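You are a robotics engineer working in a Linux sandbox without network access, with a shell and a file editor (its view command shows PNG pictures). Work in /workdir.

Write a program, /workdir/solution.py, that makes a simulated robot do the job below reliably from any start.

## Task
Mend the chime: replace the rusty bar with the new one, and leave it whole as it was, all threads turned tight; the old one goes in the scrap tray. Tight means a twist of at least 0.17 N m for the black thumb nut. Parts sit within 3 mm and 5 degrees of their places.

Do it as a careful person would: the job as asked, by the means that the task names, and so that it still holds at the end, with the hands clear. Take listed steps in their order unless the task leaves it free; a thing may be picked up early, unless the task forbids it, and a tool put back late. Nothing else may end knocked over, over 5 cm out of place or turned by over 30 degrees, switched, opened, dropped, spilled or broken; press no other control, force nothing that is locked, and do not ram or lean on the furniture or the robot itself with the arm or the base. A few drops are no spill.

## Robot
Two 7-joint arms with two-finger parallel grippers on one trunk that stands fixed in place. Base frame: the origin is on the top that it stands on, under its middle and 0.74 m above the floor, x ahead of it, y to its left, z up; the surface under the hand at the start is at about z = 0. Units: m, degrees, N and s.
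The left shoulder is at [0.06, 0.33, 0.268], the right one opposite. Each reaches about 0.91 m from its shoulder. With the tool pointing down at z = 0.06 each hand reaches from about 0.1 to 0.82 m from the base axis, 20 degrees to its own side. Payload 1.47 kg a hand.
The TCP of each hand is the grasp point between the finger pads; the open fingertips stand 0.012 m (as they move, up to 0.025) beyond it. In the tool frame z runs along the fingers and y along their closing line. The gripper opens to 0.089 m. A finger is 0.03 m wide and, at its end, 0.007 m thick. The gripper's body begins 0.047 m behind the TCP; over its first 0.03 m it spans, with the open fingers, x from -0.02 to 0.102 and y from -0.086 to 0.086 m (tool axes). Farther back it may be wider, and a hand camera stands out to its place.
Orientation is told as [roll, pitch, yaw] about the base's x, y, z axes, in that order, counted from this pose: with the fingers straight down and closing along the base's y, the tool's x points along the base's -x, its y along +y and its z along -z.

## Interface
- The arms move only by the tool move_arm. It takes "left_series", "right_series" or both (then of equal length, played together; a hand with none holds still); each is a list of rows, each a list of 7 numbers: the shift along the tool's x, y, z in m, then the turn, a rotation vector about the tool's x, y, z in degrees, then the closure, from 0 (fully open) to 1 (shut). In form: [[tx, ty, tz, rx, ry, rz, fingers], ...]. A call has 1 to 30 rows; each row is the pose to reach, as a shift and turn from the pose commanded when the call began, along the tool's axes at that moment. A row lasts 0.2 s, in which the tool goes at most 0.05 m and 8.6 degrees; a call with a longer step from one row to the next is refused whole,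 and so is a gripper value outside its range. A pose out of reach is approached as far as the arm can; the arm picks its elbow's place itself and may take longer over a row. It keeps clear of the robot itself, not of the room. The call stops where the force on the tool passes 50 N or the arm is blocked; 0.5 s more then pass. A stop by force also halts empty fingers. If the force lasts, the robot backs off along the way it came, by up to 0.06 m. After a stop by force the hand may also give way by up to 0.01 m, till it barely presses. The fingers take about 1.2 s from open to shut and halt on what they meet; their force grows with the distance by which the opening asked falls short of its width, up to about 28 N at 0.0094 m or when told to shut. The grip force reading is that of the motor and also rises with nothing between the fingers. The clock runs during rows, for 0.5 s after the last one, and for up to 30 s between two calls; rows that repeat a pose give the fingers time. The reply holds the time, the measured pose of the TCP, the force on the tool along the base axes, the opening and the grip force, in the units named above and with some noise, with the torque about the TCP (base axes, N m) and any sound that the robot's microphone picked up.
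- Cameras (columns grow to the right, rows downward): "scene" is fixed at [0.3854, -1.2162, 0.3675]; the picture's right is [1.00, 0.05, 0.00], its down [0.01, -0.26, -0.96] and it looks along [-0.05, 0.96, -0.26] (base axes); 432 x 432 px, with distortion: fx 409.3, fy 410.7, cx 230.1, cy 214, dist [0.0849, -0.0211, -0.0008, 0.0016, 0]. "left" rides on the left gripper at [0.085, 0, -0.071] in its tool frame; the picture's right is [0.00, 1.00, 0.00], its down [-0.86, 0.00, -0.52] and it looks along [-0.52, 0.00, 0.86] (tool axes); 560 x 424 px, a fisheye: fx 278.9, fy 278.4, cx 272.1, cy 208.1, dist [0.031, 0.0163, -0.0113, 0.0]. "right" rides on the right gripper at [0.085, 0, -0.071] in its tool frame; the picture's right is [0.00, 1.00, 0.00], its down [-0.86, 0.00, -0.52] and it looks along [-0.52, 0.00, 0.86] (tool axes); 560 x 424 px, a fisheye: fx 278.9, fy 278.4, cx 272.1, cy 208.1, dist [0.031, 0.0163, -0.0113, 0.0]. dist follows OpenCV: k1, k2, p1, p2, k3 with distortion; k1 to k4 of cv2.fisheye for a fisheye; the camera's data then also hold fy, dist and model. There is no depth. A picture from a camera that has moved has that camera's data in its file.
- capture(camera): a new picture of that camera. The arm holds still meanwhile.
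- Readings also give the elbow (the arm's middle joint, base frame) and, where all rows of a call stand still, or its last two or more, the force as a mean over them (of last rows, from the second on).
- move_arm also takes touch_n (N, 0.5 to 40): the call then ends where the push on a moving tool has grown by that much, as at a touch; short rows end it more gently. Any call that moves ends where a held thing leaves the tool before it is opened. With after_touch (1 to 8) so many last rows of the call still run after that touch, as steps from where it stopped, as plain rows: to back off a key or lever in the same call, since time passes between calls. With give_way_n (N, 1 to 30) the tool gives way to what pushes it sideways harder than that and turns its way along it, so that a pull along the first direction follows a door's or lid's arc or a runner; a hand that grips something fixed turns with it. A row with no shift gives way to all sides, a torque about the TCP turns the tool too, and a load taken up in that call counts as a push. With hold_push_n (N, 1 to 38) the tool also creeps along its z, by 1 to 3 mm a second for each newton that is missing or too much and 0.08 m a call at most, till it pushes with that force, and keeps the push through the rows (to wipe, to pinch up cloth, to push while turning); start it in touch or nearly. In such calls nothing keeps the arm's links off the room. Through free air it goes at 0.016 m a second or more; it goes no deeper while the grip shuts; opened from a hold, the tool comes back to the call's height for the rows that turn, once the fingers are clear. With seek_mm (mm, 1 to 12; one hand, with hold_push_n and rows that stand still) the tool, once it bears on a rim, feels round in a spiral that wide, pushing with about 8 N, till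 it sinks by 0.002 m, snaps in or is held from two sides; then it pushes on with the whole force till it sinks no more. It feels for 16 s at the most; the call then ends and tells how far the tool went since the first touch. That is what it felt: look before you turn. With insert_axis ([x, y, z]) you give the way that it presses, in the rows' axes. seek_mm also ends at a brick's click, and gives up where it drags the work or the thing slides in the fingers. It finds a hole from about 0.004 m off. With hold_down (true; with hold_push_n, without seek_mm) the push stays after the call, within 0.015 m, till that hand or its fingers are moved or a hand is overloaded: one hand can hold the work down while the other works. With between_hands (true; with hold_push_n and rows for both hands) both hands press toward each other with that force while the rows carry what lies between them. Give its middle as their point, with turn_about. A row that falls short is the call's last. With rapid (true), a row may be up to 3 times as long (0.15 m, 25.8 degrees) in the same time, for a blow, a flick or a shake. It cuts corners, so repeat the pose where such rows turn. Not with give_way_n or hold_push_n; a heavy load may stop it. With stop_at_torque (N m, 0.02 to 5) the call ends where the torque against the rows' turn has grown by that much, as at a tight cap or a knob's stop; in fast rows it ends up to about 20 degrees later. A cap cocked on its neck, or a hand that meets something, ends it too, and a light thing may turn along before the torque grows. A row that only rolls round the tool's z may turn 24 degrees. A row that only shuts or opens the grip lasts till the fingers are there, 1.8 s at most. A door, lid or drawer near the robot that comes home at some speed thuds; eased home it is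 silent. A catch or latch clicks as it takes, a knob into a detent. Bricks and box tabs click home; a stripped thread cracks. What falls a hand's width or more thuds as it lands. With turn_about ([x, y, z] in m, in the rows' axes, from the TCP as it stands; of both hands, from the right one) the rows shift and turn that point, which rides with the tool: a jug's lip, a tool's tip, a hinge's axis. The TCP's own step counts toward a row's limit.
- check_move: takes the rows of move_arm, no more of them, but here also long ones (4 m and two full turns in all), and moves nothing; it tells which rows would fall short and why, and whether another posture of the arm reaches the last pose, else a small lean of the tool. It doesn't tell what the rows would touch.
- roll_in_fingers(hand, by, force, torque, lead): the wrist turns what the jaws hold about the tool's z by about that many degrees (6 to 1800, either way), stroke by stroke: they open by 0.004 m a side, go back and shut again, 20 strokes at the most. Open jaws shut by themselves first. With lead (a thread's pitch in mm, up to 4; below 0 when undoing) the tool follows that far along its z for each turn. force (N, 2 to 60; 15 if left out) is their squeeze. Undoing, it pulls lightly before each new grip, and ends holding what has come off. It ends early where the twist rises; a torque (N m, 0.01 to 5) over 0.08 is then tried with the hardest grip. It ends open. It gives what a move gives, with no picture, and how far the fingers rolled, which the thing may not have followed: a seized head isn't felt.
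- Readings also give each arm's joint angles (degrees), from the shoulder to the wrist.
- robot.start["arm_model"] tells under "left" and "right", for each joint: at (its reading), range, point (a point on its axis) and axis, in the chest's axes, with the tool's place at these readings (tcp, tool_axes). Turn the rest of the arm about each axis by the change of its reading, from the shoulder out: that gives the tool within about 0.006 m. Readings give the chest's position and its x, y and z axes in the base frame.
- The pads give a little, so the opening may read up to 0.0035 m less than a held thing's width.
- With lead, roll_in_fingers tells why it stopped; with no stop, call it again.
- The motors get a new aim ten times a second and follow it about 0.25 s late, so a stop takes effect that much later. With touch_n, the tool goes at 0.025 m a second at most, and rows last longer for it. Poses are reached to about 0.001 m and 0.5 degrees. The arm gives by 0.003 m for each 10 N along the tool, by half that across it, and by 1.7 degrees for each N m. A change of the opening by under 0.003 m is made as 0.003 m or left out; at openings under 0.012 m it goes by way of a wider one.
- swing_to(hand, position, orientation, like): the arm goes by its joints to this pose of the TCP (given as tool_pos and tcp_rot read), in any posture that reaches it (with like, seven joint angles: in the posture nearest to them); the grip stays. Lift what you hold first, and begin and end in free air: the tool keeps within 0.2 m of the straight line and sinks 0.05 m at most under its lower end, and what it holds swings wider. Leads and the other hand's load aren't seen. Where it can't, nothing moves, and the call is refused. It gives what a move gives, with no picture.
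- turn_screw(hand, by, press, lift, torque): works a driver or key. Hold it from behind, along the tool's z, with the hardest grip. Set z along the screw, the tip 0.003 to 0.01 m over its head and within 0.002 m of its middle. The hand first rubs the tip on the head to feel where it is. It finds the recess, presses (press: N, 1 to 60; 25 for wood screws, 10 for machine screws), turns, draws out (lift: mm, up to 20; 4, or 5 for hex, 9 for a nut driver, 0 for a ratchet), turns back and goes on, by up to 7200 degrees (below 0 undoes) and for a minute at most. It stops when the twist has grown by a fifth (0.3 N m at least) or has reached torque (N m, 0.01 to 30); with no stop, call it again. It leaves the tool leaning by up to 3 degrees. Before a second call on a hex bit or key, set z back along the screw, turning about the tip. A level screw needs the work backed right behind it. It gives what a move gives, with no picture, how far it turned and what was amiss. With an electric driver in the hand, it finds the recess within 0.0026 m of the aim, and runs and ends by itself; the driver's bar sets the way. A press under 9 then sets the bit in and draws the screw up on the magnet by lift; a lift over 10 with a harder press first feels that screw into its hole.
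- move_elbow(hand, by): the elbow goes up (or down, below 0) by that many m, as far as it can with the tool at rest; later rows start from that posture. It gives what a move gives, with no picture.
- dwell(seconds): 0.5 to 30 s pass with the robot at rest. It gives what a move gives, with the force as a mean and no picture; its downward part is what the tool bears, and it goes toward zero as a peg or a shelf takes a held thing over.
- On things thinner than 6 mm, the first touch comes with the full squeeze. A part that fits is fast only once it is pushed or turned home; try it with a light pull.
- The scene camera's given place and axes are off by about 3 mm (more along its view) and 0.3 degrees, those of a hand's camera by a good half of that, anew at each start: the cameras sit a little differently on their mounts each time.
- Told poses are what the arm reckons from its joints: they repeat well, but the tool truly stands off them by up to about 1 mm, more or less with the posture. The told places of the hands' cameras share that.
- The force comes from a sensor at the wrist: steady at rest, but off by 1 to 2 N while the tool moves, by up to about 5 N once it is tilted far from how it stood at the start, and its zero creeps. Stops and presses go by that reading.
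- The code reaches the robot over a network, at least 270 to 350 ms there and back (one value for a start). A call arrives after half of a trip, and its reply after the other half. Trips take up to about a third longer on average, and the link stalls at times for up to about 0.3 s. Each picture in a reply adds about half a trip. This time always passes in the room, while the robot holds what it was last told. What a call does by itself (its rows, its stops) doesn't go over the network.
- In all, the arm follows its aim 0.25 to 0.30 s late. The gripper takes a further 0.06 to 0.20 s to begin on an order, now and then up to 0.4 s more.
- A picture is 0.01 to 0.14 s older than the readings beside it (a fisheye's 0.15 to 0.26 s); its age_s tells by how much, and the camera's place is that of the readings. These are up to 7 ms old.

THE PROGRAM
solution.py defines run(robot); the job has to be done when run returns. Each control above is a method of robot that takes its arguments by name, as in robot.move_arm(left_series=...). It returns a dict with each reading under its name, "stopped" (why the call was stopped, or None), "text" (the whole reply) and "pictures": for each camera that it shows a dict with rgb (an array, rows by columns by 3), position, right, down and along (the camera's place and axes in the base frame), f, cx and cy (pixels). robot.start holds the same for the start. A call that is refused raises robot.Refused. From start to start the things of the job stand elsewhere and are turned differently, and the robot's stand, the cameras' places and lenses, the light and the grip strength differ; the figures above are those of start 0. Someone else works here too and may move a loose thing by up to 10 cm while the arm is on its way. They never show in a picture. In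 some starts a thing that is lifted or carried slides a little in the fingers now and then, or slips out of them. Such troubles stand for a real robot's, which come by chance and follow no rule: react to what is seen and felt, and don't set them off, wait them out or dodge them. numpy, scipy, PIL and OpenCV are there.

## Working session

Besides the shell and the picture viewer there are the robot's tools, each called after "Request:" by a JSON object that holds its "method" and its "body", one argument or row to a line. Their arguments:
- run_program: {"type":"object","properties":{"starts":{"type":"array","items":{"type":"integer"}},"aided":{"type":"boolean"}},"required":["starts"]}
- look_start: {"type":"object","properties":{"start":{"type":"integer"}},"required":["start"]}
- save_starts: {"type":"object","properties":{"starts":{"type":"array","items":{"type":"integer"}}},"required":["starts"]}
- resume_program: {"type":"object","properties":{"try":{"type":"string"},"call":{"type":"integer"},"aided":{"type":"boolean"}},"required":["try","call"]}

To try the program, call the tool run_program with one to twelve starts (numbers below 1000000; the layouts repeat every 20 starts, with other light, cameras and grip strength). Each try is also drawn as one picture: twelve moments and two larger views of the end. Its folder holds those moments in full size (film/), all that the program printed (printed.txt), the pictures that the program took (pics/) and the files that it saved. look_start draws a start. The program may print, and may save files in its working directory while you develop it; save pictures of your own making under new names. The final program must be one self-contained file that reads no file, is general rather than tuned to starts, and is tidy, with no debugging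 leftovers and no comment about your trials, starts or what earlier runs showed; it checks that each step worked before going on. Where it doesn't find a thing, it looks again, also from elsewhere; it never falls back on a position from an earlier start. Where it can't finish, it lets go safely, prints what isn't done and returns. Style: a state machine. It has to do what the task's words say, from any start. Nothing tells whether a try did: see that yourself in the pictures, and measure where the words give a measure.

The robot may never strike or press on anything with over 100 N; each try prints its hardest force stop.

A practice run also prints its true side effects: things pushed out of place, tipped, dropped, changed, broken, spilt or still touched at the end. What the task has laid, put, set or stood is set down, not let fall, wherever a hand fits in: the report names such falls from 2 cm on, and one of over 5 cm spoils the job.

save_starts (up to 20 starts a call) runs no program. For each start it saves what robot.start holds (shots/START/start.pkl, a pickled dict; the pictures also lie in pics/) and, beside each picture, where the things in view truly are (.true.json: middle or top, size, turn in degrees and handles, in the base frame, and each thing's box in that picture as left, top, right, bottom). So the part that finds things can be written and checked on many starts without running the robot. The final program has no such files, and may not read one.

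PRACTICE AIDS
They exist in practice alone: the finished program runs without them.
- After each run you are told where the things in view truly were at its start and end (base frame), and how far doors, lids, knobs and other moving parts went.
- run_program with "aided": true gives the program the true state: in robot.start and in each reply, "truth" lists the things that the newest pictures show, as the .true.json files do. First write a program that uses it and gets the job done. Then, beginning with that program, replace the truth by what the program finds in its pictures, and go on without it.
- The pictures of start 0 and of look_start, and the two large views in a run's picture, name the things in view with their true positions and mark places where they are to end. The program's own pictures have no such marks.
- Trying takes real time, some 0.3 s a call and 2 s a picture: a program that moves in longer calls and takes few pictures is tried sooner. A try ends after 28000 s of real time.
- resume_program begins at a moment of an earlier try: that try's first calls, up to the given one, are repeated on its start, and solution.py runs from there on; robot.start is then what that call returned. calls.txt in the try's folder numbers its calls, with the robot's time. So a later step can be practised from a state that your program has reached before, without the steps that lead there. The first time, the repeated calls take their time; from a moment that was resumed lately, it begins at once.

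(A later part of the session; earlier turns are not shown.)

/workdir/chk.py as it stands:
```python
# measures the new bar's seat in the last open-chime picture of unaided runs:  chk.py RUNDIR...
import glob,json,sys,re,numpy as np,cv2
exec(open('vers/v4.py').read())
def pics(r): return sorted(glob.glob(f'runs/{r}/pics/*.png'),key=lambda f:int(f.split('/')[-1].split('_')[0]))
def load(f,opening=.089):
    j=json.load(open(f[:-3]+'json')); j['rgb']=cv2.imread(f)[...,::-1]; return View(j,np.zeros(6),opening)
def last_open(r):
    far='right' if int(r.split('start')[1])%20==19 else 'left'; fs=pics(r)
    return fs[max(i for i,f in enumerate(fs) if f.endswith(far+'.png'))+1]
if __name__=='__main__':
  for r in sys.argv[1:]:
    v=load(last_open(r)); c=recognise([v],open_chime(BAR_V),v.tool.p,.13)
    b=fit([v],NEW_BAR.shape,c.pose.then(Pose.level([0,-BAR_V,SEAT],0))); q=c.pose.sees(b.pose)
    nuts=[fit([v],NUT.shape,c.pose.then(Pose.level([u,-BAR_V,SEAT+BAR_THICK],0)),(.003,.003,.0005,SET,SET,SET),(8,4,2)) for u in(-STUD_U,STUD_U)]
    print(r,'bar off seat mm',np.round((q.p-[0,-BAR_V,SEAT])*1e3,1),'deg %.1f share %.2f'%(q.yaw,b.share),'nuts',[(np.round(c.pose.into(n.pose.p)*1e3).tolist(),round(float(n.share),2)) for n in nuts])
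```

Request:
{"method": "run_program", "body": {
  "starts": [521,523,527,528,530,532,533,534,535,536,537,539]
}}

```text
start 521: the program ran to its end; ended at 1347 s after 421 calls; force stops 0; side effects: none; picture: runs/053_start521/film.png
truly, at the start (base frame, m): new bar middle [0.338, -0.452, 0.019], turned -37.0 degrees; chime cover middle [0.226, -0.198, 0.057], turned -45.0 degrees; scrap tray top [0.544, -0.552, 0.004], turned -45.0 degrees; leaflet middle [0.618, -0.076, 0.133], turned -52.0 degrees; card rest middle [0.338, -0.452, 0.009], turned -37.0 degrees; scrap tray middle [0.544, -0.552, 0.013], turned -45.0 degrees; door chime base middle [0.226, -0.198, 0.03], turned -45.0 degrees
truly, at the end (base frame, m): brass tone bar middle [0.262, -0.162, 0.052], turned -45.0 degrees; new bar middle [0.196, -0.226, 0.052], turned -45.0 degrees; black thumb nut middle [0.228, -0.259, 0.062], turned 0.0 degrees; black thumb nut middle [0.23, -0.13, 0.062], turned -56.0 degrees; black thumb nut middle [0.293, -0.194, 0.062], turned -64.0 degrees; chime cover middle [0.229, -0.194, 0.057], turned -45.0 degrees; rusty bar middle [0.545, -0.552, 0.006], turned -45.0 degrees; scrap tray top [0.544, -0.552, 0.004], turned -45.0 degrees; card rest middle [0.339, -0.452, 0.009], turned -37.0 degrees; door chime base middle [0.229, -0.194, 0.03], turned -45.0 degrees; scrap tray middle [0.544, -0.552, 0.013], turned -45.0 degrees; leaflet middle [0.618, -0.076, 0.133], turned -52.0 degrees
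The chime is mended.

start 523: the program ran to its end; ended at 1436 s after 429 calls; force stops 0; side effects: none; picture: runs/053_start523/film.png
truly, at the start (base frame, m): new bar middle [0.413, -0.37, 0.019], turned -78.0 degrees; chime cover middle [0.226, -0.198, 0.057], turned -45.0 degrees; scrap tray top [0.544, -0.552, 0.004], turned -45.0 degrees; leaflet middle [0.569, -0.05, 0.133], turned -49.0 degrees; scrap tray middle [0.544, -0.552, 0.013], turned -45.0 degrees; card rest middle [0.413, -0.37, 0.009], turned -78.0 degrees; door chime base middle [0.226, -0.198, 0.03], turned -45.0 degrees
truly, at the end (base frame, m): brass tone bar middle [0.261, -0.163, 0.052], turned -46.0 degrees; new bar middle [0.195, -0.228, 0.052], turned -46.0 degrees; black thumb nut middle [0.227, -0.26, 0.062], turned -4.0 degrees; black thumb nut middle [0.229, -0.131, 0.062], turned -59.0 degrees; black thumb nut middle [0.292, -0.195, 0.062], turned -59.0 degrees; chime cover middle [0.228, -0.195, 0.057], turned -46.0 degrees; rusty bar middle [0.544, -0.552, 0.006], turned -45.0 degrees; scrap tray top [0.544, -0.552, 0.004], turned -45.0 degrees; card rest middle [0.413, -0.37, 0.009], turned -78.0 degrees; door chime base middle [0.228, -0.195, 0.03], turned -46.0 degrees; scrap tray middle [0.544, -0.552, 0.013], turned -45.0 degrees; leaflet middle [0.569, -0.05, 0.133], turned -49.0 degrees
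The chime is mended.

start 527: the program ran to its end; ended at 1438 s after 454 calls; force stops 0; side effects: none; picture: runs/053_start527/film.png
truly, at the start (base frame, m): new bar middle [0.365, -0.427, 0.019], turned -59.0 degrees; chime cover middle [0.226, -0.198, 0.057], turned -45.0 degrees; scrap tray top [0.544, -0.552, 0.004], turned -45.0 degrees; leaflet middle [0.593, -0.136, 0.133], turned -49.0 degrees; card rest middle [0.365, -0.427, 0.009], turned -59.0 degrees; scrap tray middle [0.544, -0.552, 0.013], turned -45.0 degrees; door chime base middle [0.226, -0.198, 0.03], turned -45.0 degrees
truly, at the end (base frame, m): brass tone bar middle [0.261, -0.163, 0.052], turned -45.0 degrees; new bar middle [0.197, -0.23, 0.052], turned -45.0 degrees; black thumb nut middle [0.228, -0.26, 0.062], turned -9.0 degrees; black thumb nut middle [0.229, -0.132, 0.062], turned -56.0 degrees; black thumb nut middle [0.293, -0.195, 0.062], turned -58.0 degrees; chime cover middle [0.228, -0.196, 0.057], turned -45.0 degrees; rusty bar middle [0.545, -0.55, 0.006], turned -45.0 degrees; scrap tray top [0.544, -0.552, 0.004], turned -45.0 degrees; card rest middle [0.365, -0.427, 0.009], turned -59.0 degrees; door chime base middle [0.228, -0.196, 0.03], turned -45.0 degrees; leaflet middle [0.593, -0.136, 0.133], turned -49.0 degrees; scrap tray middle [0.544, -0.552, 0.013], turned -45.0 degrees
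The chime is mended.

start 528: the program ran to its end; ended at 1356 s after 434 calls; force stops 0; side effects: none; picture: runs/053_start528/film.png
truly, at the start (base frame, m): new bar middle [0.313, -0.452, 0.019], turned -13.0 degrees; chime cover middle [0.226, -0.198, 0.057], turned -45.0 degrees; scrap tray top [0.544, -0.552, 0.004], turned -45.0 degrees; card rest middle [0.313, -0.452, 0.009], turned -13.0 degrees; scrap tray middle [0.544, -0.552, 0.013], turned -45.0 degrees; leaflet middle [0.651, -0.118, 0.133], turned -36.0 degrees; door chime base middle [0.226, -0.198, 0.03], turned -45.0 degrees
truly, at the end (base frame, m): brass tone bar middle [0.261, -0.165, 0.052], turned -45.0 degrees; new bar middle [0.196, -0.23, 0.052], turned -45.0 degrees; black thumb nut middle [0.227, -0.261, 0.062], turned -16.0 degrees; black thumb nut middle [0.229, -0.133, 0.062], turned -61.0 degrees; black thumb nut middle [0.292, -0.197, 0.062], turned -64.0 degrees; chime cover middle [0.228, -0.197, 0.057], turned -46.0 degrees; rusty bar middle [0.545, -0.552, 0.006], turned -45.0 degrees; scrap tray top [0.545, -0.551, 0.004], turned -45.0 degrees; card rest middle [0.313, -0.451, 0.009], turned -13.0 degrees; door chime base middle [0.228, -0.197, 0.03], turned -45.0 degrees; scrap tray middle [0.545, -0.551, 0.013], turned -45.0 degrees; leaflet middle [0.651, -0.118, 0.133], turned -36.0 degrees
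The chime is mended.

start 530: the program ran to its end; ended at 1485 s after 442 calls; force stops 0; side effects: none; picture: runs/053_start530/film.png
truly, at the start (base frame, m): new bar middle [0.341, -0.473, 0.019], turned -41.0 degrees; chime cover middle [0.226, -0.198, 0.057], turned -45.0 degrees; scrap tray top [0.544, -0.552, 0.004], turned -45.0 degrees; leaflet middle [0.653, -0.177, 0.133], turned -60.0 degrees; card rest middle [0.341, -0.473, 0.009], turned -41.0 degrees; door chime base middle [0.226, -0.198, 0.03], turned -45.0 degrees; scrap tray middle [0.544, -0.552, 0.013], turned -45.0 degrees
truly, at the end (base frame, m): brass tone bar middle [0.261, -0.157, 0.052], turned -46.0 degrees; new bar middle [0.196, -0.22, 0.052], turned -46.0 degrees; black thumb nut middle [0.227, -0.254, 0.062], turned -24.0 degrees; black thumb nut middle [0.23, -0.125, 0.062], turned -61.0 degrees; black thumb nut middle [0.293, -0.189, 0.062], turned -61.0 degrees; chime cover middle [0.228, -0.189, 0.057], turned -45.0 degrees; rusty bar middle [0.544, -0.549, 0.006], turned -45.0 degrees; scrap tray top [0.544, -0.552, 0.004], turned -45.0 degrees; card rest middle [0.341, -0.473, 0.009], turned -41.0 degrees; door chime base middle [0.228, -0.189, 0.03], turned -46.0 degrees; scrap tray middle [0.544, -0.552, 0.013], turned -45.0 degrees; leaflet middle [0.653, -0.177, 0.133], turned -60.0 degrees
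The chime is mended.

start 532: the program ran to its end; ended at 1543 s after 428 calls; force stops 0; side effects: none; picture: runs/053_start532/film.png
truly, at the start (base frame, m): new bar middle [0.337, -0.446, 0.019], turned -45.0 degrees; chime cover middle [0.226, -0.198, 0.057], turned -45.0 degrees; scrap tray top [0.544, -0.552, 0.004], turned -45.0 degrees; leaflet middle [0.535, -0.134, 0.133], turned -47.0 degrees; card rest middle [0.337, -0.446, 0.009], turned -45.0 degrees; scrap tray middle [0.544, -0.552, 0.013], turned -45.0 degrees; door chime base middle [0.226, -0.198, 0.03], turned -45.0 degrees
truly, at the end (base frame, m): brass tone bar middle [0.258, -0.161, 0.052], turned -46.0 degrees; new bar middle [0.192, -0.225, 0.052], turned -46.0 degrees; black thumb nut middle [0.222, -0.257, 0.062], turned -5.0 degrees; black thumb nut middle [0.226, -0.129, 0.062], turned -60.0 degrees; black thumb nut middle [0.289, -0.194, 0.062], turned -62.0 degrees; chime cover middle [0.224, -0.193, 0.057], turned -46.0 degrees; rusty bar middle [0.544, -0.55, 0.006], turned -45.0 degrees; scrap tray top [0.545, -0.551, 0.004], turned -45.0 degrees; card rest middle [0.337, -0.446, 0.009], turned -45.0 degrees; leaflet middle [0.535, -0.134, 0.133], turned -47.0 degrees; door chime base middle [0.224, -0.193, 0.03], turned -46.0 degrees; scrap tray middle [0.545, -0.551, 0.013], turned -45.0 degrees
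The chime is mended.

start 533: the program ran to its end; ended at 1551 s after 442 calls; force stops 0; side effects: none; picture: runs/053_start533/film.png
truly, at the start (base frame, m): new bar middle [0.442, -0.324, 0.019], turned -22.0 degrees; chime cover middle [0.226, -0.198, 0.057], turned -45.0 degrees; scrap tray top [0.544, -0.552, 0.004], turned -45.0 degrees; leaflet middle [0.611, -0.143, 0.133], turned -64.0 degrees; card rest middle [0.442, -0.324, 0.009], turned -22.0 degrees; door chime base middle [0.226, -0.198, 0.03], turned -45.0 degrees; scrap tray middle [0.544, -0.552, 0.013], turned -45.0 degrees
truly, at the end (base frame, m): brass tone bar middle [0.26, -0.163, 0.052], turned -46.0 degrees; new bar middle [0.194, -0.226, 0.052], turned -46.0 degrees; black thumb nut middle [0.225, -0.259, 0.062], turned -6.0 degrees; black thumb nut middle [0.228, -0.131, 0.062], turned -62.0 degrees; black thumb nut middle [0.291, -0.195, 0.062], turned -67.0 degrees; chime cover middle [0.227, -0.195, 0.057], turned -46.0 degrees; rusty bar middle [0.543, -0.552, 0.006], turned -45.0 degrees; scrap tray top [0.545, -0.551, 0.004], turned -45.0 degrees; card rest middle [0.442, -0.324, 0.009], turned -22.0 degrees; door chime base middle [0.227, -0.195, 0.03], turned -46.0 degrees; leaflet middle [0.611, -0.143, 0.133], turned -64.0 degrees; scrap tray middle [0.545, -0.551, 0.013], turned -45.0 degrees
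The chime is mended.

start 534: the program ran to its end; ended at 1340 s after 433 calls; force stops 0; side effects: none; picture: runs/053_start534/film.png
truly, at the start (base frame, m): new bar middle [0.421, -0.334, 0.019], turned -26.0 degrees; chime cover middle [0.191, -0.163, 0.057], turned -45.0 degrees; scrap tray top [0.509, -0.516, 0.004], turned -45.0 degrees; leaflet middle [0.472, -0.076, 0.133], turned -37.0 degrees; scrap tray middle [0.509, -0.516, 0.013], turned -45.0 degrees; card rest middle [0.421, -0.334, 0.009], turned -26.0 degrees; door chime base middle [0.191, -0.163, 0.03], turned -45.0 degrees
truly, at the end (base frame, m): brass tone bar middle [0.224, -0.125, 0.052], turned -46.0 degrees; new bar middle [0.158, -0.189, 0.052], turned -46.0 degrees; black thumb nut middle [0.189, -0.221, 0.062], turned -2.0 degrees; black thumb nut middle [0.193, -0.093, 0.062], turned -62.0 degrees; black thumb nut middle [0.255, -0.158, 0.062], turned -67.0 degrees; chime cover middle [0.191, -0.157, 0.057], turned -46.0 degrees; rusty bar middle [0.51, -0.517, 0.006], turned -45.0 degrees; scrap tray top [0.509, -0.516, 0.004], turned -45.0 degrees; card rest middle [0.421, -0.333, 0.009], turned -26.0 degrees; leaflet middle [0.472, -0.076, 0.133], turned -37.0 degrees; door chime base middle [0.191, -0.157, 0.03], turned -46.0 degrees; scrap tray middle [0.509, -0.516, 0.013], turned -45.0 degrees
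The chime is mended.

start 535: the program ran to its end; ended at 1385 s after 447 calls; force stops 0; side effects: none; picture: runs/053_start535/film.png
truly, at the start (base frame, m): new bar middle [0.359, -0.438, 0.019], turned -42.0 degrees; chime cover middle [0.226, -0.198, 0.057], turned -45.0 degrees; scrap tray top [0.544, -0.552, 0.004], turned -45.0 degrees; leaflet middle [0.574, -0.114, 0.133], turned -62.0 degrees; card rest middle [0.359, -0.438, 0.009], turned -42.0 degrees; door chime base middle [0.226, -0.198, 0.03], turned -45.0 degrees; scrap tray middle [0.544, -0.552, 0.013], turned -45.0 degrees
truly, at the end (base frame, m): brass tone bar middle [0.261, -0.16, 0.052], turned -46.0 degrees; new bar middle [0.196, -0.224, 0.052], turned -46.0 degrees; black thumb nut middle [0.226, -0.257, 0.062], turned -24.0 degrees; black thumb nut middle [0.229, -0.128, 0.062], turned -59.0 degrees; black thumb nut middle [0.292, -0.192, 0.062], turned -62.0 degrees; chime cover middle [0.228, -0.192, 0.057], turned -46.0 degrees; rusty bar middle [0.543, -0.551, 0.006], turned -45.0 degrees; scrap tray top [0.545, -0.551, 0.004], turned -45.0 degrees; card rest middle [0.359, -0.438, 0.009], turned -42.0 degrees; door chime base middle [0.228, -0.192, 0.03], turned -46.0 degrees; leaflet middle [0.574, -0.114, 0.133], turned -62.0 degrees; scrap tray middle [0.545, -0.551, 0.013], turned -45.0 degrees
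The chime is mended.

start 536: the program ran to its end; ended at 1368 s after 467 calls; force stops 0; side effects: none; picture: runs/053_start536/film.png
truly, at the start (base frame, m): new bar middle [0.428, -0.346, 0.019], turned -38.0 degrees; chime cover middle [0.262, -0.163, 0.057], turned -45.0 degrees; scrap tray top [0.58, -0.516, 0.004], turned -45.0 degrees; card rest middle [0.428, -0.346, 0.009], turned -38.0 degrees; leaflet middle [0.573, -0.095, 0.133], turned -28.0 degrees; scrap tray middle [0.58, -0.516, 0.013], turned -45.0 degrees; door chime base middle [0.262, -0.163, 0.03], turned -45.0 degrees
truly, at the end (base frame, m): brass tone bar middle [0.294, -0.129, 0.052], turned -45.0 degrees; new bar middle [0.229, -0.193, 0.052], turned -46.0 degrees; black thumb nut middle [0.26, -0.225, 0.062], turned -3.0 degrees; black thumb nut middle [0.263, -0.097, 0.062], turned -59.0 degrees; black thumb nut middle [0.326, -0.161, 0.062], turned -59.0 degrees; chime cover middle [0.262, -0.161, 0.057], turned -45.0 degrees; rusty bar middle [0.58, -0.515, 0.006], turned -45.0 degrees; scrap tray top [0.58, -0.516, 0.004], turned -45.0 degrees; card rest middle [0.428, -0.346, 0.009], turned -38.0 degrees; leaflet middle [0.573, -0.095, 0.133], turned -28.0 degrees; door chime base middle [0.262, -0.161, 0.03], turned -45.0 degrees; scrap tray middle [0.58, -0.516, 0.013], turned -45.0 degrees
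seating the new bar: the new bar slipped from the fingers
The chime is mended.

start 537: the program ran to its end; ended at 1519 s after 443 calls; force stops 0; side effects: none; picture: runs/053_start537/film.png
truly, at the start (base frame, m): new bar middle [0.379, -0.393, 0.019], turned -64.0 degrees; chime cover middle [0.226, -0.198, 0.057], turned -45.0 degrees; scrap tray top [0.544, -0.552, 0.004], turned -45.0 degrees; leaflet middle [0.627, -0.084, 0.133], turned -41.0 degrees; card rest middle [0.379, -0.393, 0.009], turned -64.0 degrees; scrap tray middle [0.544, -0.552, 0.013], turned -45.0 degrees; door chime base middle [0.226, -0.198, 0.03], turned -45.0 degrees
truly, at the end (base frame, m): brass tone bar middle [0.262, -0.161, 0.052], turned -46.0 degrees; new bar middle [0.195, -0.225, 0.052], turned -46.0 degrees; black thumb nut middle [0.227, -0.257, 0.062], turned -2.0 degrees; black thumb nut middle [0.231, -0.129, 0.062], turned -62.0 degrees; black thumb nut middle [0.293, -0.194, 0.062], turned -63.0 degrees; chime cover middle [0.229, -0.193, 0.057], turned -46.0 degrees; rusty bar middle [0.545, -0.551, 0.006], turned -45.0 degrees; scrap tray top [0.544, -0.552, 0.004], turned -45.0 degrees; card rest middle [0.379, -0.393, 0.009], turned -64.0 degrees; door chime base middle [0.229, -0.193, 0.03], turned -46.0 degrees; scrap tray middle [0.544, -0.552, 0.013], turned -45.0 degrees; leaflet middle [0.627, -0.084, 0.133], turned -41.0 degrees
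The chime is mended.

start 539: the program ran to its end; ended at 1351 s after 457 calls; force stops 0; side effects: none; picture: runs/053_start539/film.png
truly, at the start (base frame, m): new bar middle [0.478, 0.315, 0.019], turned 33.0 degrees; chime cover middle [0.233, 0.191, 0.057], turned 45.0 degrees; scrap tray top [0.587, 0.509, 0.004], turned 45.0 degrees; leaflet middle [0.285, 0.604, 0.133], turned 36.0 degrees; card rest middle [0.478, 0.315, 0.009], turned 33.0 degrees; scrap tray middle [0.587, 0.509, 0.013], turned 45.0 degrees; door chime base middle [0.233, 0.191, 0.03], turned 45.0 degrees
truly, at the end (base frame, m): chime cover middle [0.234, 0.189, 0.057], turned 45.0 degrees; rusty bar middle [0.586, 0.507, 0.006], turned 45.0 degrees; scrap tray top [0.587, 0.509, 0.004], turned 45.0 degrees; card rest middle [0.478, 0.315, 0.009], turned 33.0 degrees; leaflet middle [0.285, 0.604, 0.133], turned 36.0 degrees; door chime base middle [0.234, 0.189, 0.03], turned 45.0 degrees; scrap tray middle [0.587, 0.509, 0.013], turned 45.0 degrees
putting the cover on: the cover is no longer where it was
The chime is mended.
```

```bash
cd /workdir; python chk.py $(cd runs; ls -d 053_*) 051_start439 2>&1 | cut -c1-170; python - <<'E'
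from chk import *
import glob
rs=[r.split('/')[1] for r in sorted(glob.glob('runs/053_*'))]
ims=[]
for r in rs:
    im=cv2.imread(last_open(r))[60:330,130:430].copy(); cv2.putText(im,r[-3:],(5,20),0,.7,(0,255,255),2); ims.append(im)
cv2.imwrite('m053.png',np.vstack([np.hstack(ims[i:i+4]) for i in (0,4,8)]))
E
cmp solution.py vers/v8.py && echo clean; grep -nE "open\(|pickle|truth|DEV|start[0-9]|TODO" solution.py | head; sed -n 1,30p solution.py
```

```text
053_start521 bar off seat mm [-0.4  0.6 -0.1] deg 0.1 share 0.60 nuts [([-45.0, -46.0, 54.0], 1.0), ([45.0, -46.0, 54.0], 1.0)]
053_start523 bar off seat mm [-0.  -0.3  0. ] deg -0.3 share 0.68 nuts [([-45.0, -47.0, 54.0], 0.93), ([45.0, -46.0, 54.0], 0.97)]
053_start527 bar off seat mm [ 1.1 -0.6 -0. ] deg -0.3 share 0.73 nuts [([-45.0, -46.0, 54.0], 0.95), ([45.0, -46.0, 54.0], 0.95)]
053_start528 bar off seat mm [ 0.1 -0.1  0.1] deg 0.3 share 0.65 nuts [([-46.0, -46.0, 54.0], 1.0), ([45.0, -47.0, 54.0], 1.0)]
053_start530 bar off seat mm [-0.6  1.2  0. ] deg 0.1 share 0.68 nuts [([-45.0, -46.0, 54.0], 1.0), ([45.0, -46.0, 54.0], 1.0)]
053_start532 bar off seat mm [ 0.6  0.6 -0. ] deg 0.3 share 0.60 nuts [([-45.0, -46.0, 54.0], 0.97), ([45.0, -46.0, 54.0], 1.0)]
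053_start533 bar off seat mm [-0.6  1.2 -0.2] deg -0.2 share 0.72 nuts [([-45.0, -46.0, 54.0], 1.0), ([45.0, -46.0, 54.0], 1.0)]
053_start534 bar off seat mm [ 0.2 -0.4 -0.1] deg 0.1 share 0.80 nuts [([-45.0, -46.0, 54.0], 0.98), ([45.0, -46.0, 54.0], 0.98)]
053_start535 bar off seat mm [ 0.4  0.6 -0.2] deg 0.0 share 0.67 nuts [([-45.0, -46.0, 54.0], 0.95), ([45.0, -46.0, 54.0], 0.95)]
053_start536 bar off seat mm [-0.4 -0.1 -0.1] deg -0.5 share 0.65 nuts [([-45.0, -46.0, 54.0], 1.0), ([45.0, -46.0, 54.0], 0.98)]
053_start537 bar off seat mm [ 0.1 -0.  -0.1] deg -0.1 share 0.75 nuts [([-45.0, -46.0, 54.0], 1.0), ([45.0, -46.0, 54.0], 1.0)]
053_start539 bar off seat mm [-1.2 -0.2  0.3] deg -1.5 share 0.64 nuts [([-45.0, -46.0, 54.0], 0.9), ([45.0, -47.0, 54.0], 0.93)]
051_start439 bar off seat mm [-0.2 -0.5  0.2] deg -0.0 share 0.68 nuts [([-45.0, -46.0, 54.0], 0.93), ([45.0, -46.0, 54.0], 0.9)]
clean
"""Mends the door chime.

The states of Job take the cover off, undo the two thumb nuts of the rusty bar, lay that bar in the
scrap tray, seat the new one, turn all nuts tight and snap the cover on again. Things are found by
fitting their outlines to the pictures of the hand cameras. Each state checks its own result; after
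a setback it is entered anew and looks again. Units are m, degrees, N and N m.
"""
import math
from collections import Counter, namedtuple
from contextlib import suppress

import cv2
import numpy as np
from scipy.spatial.transform import Rotation

UP = np.array([0.0, 0.0, 1.0])
FLAT = np.array([1.0, 1.0, 0.0])


# ---------------------------------------------------------------- geometry

def wrap(degrees, period=360.0):
    return (degrees + period / 2) % period - period / 2


def bearing(vector):
    return math.degrees(math.atan2(vector[1], vector[0]))


def toward(degrees):
```

View /workdir/m053.png

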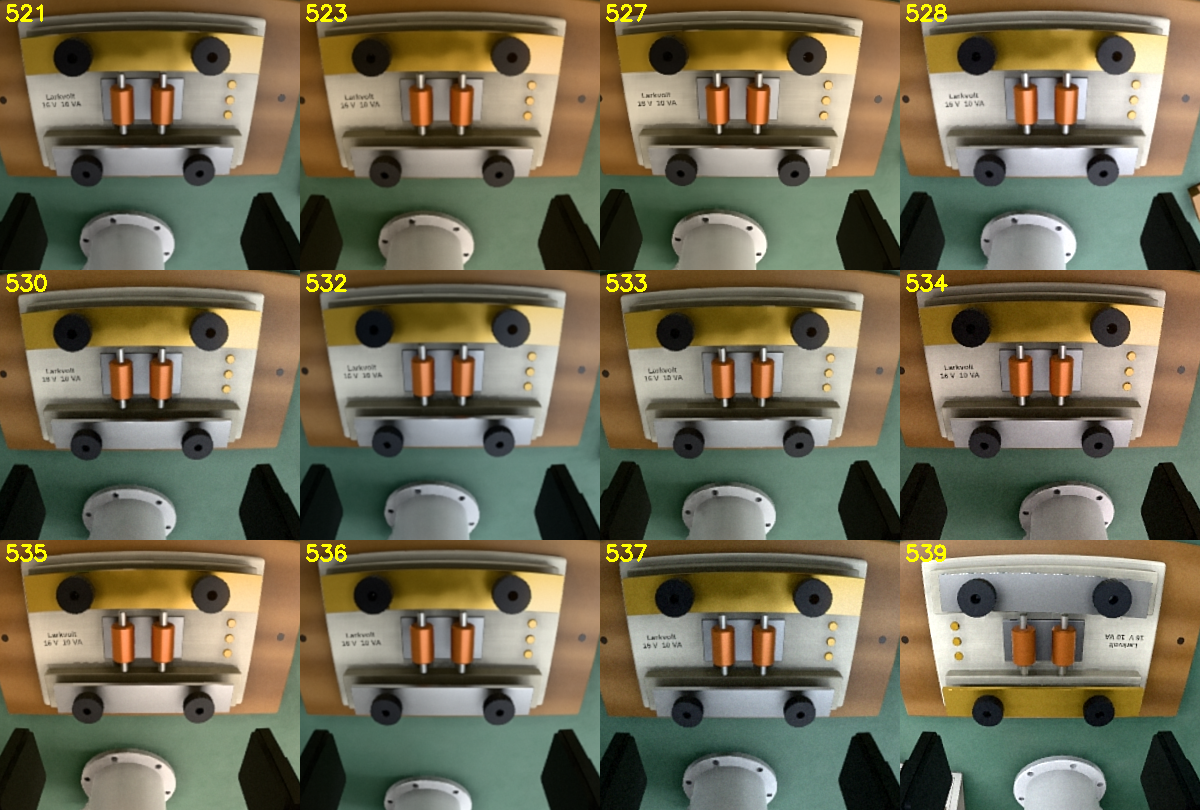

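View /workdir/runs/053_start536/film.png

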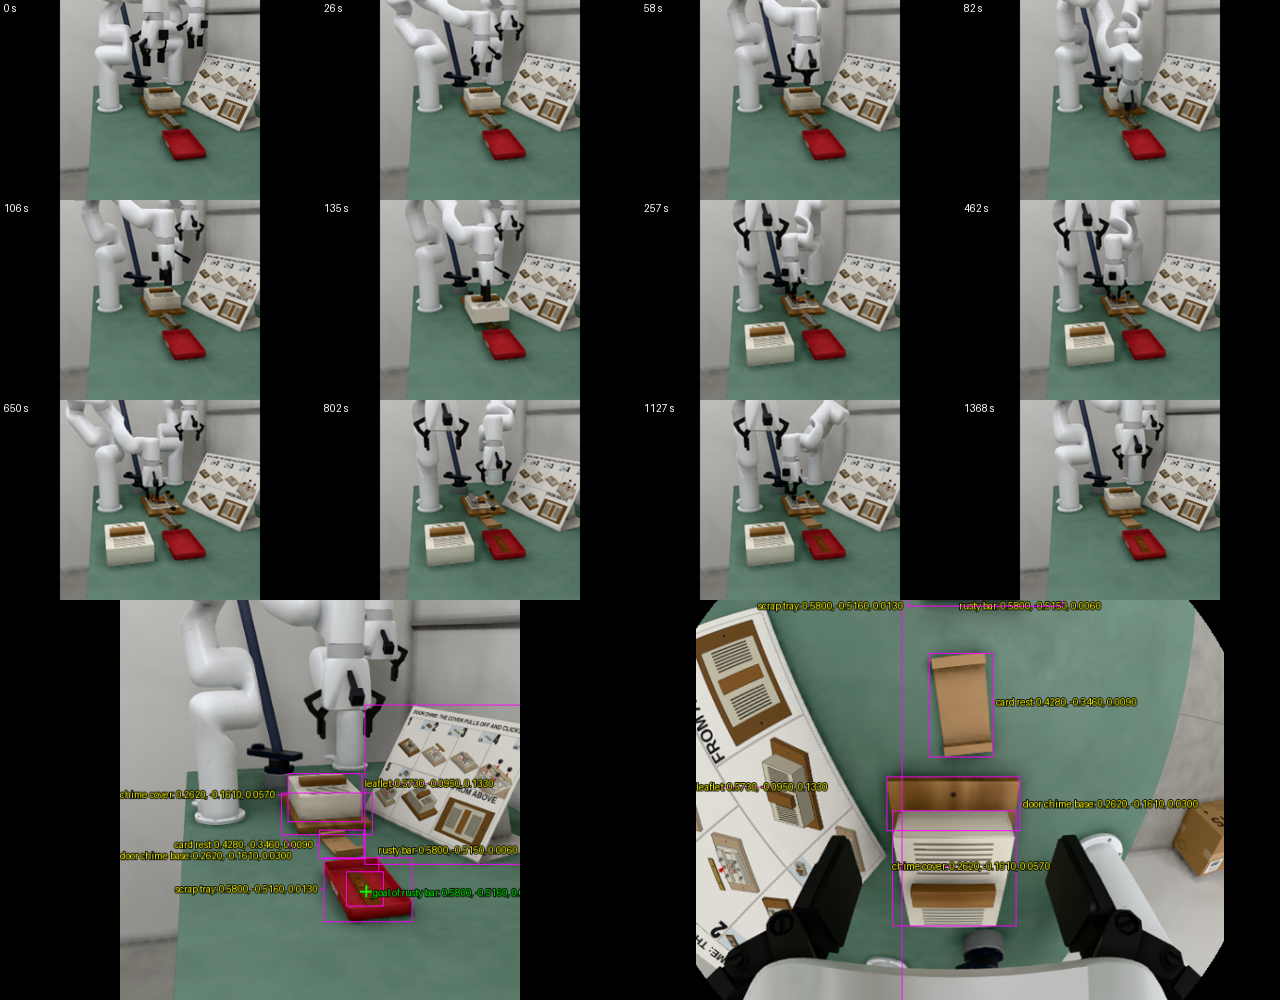

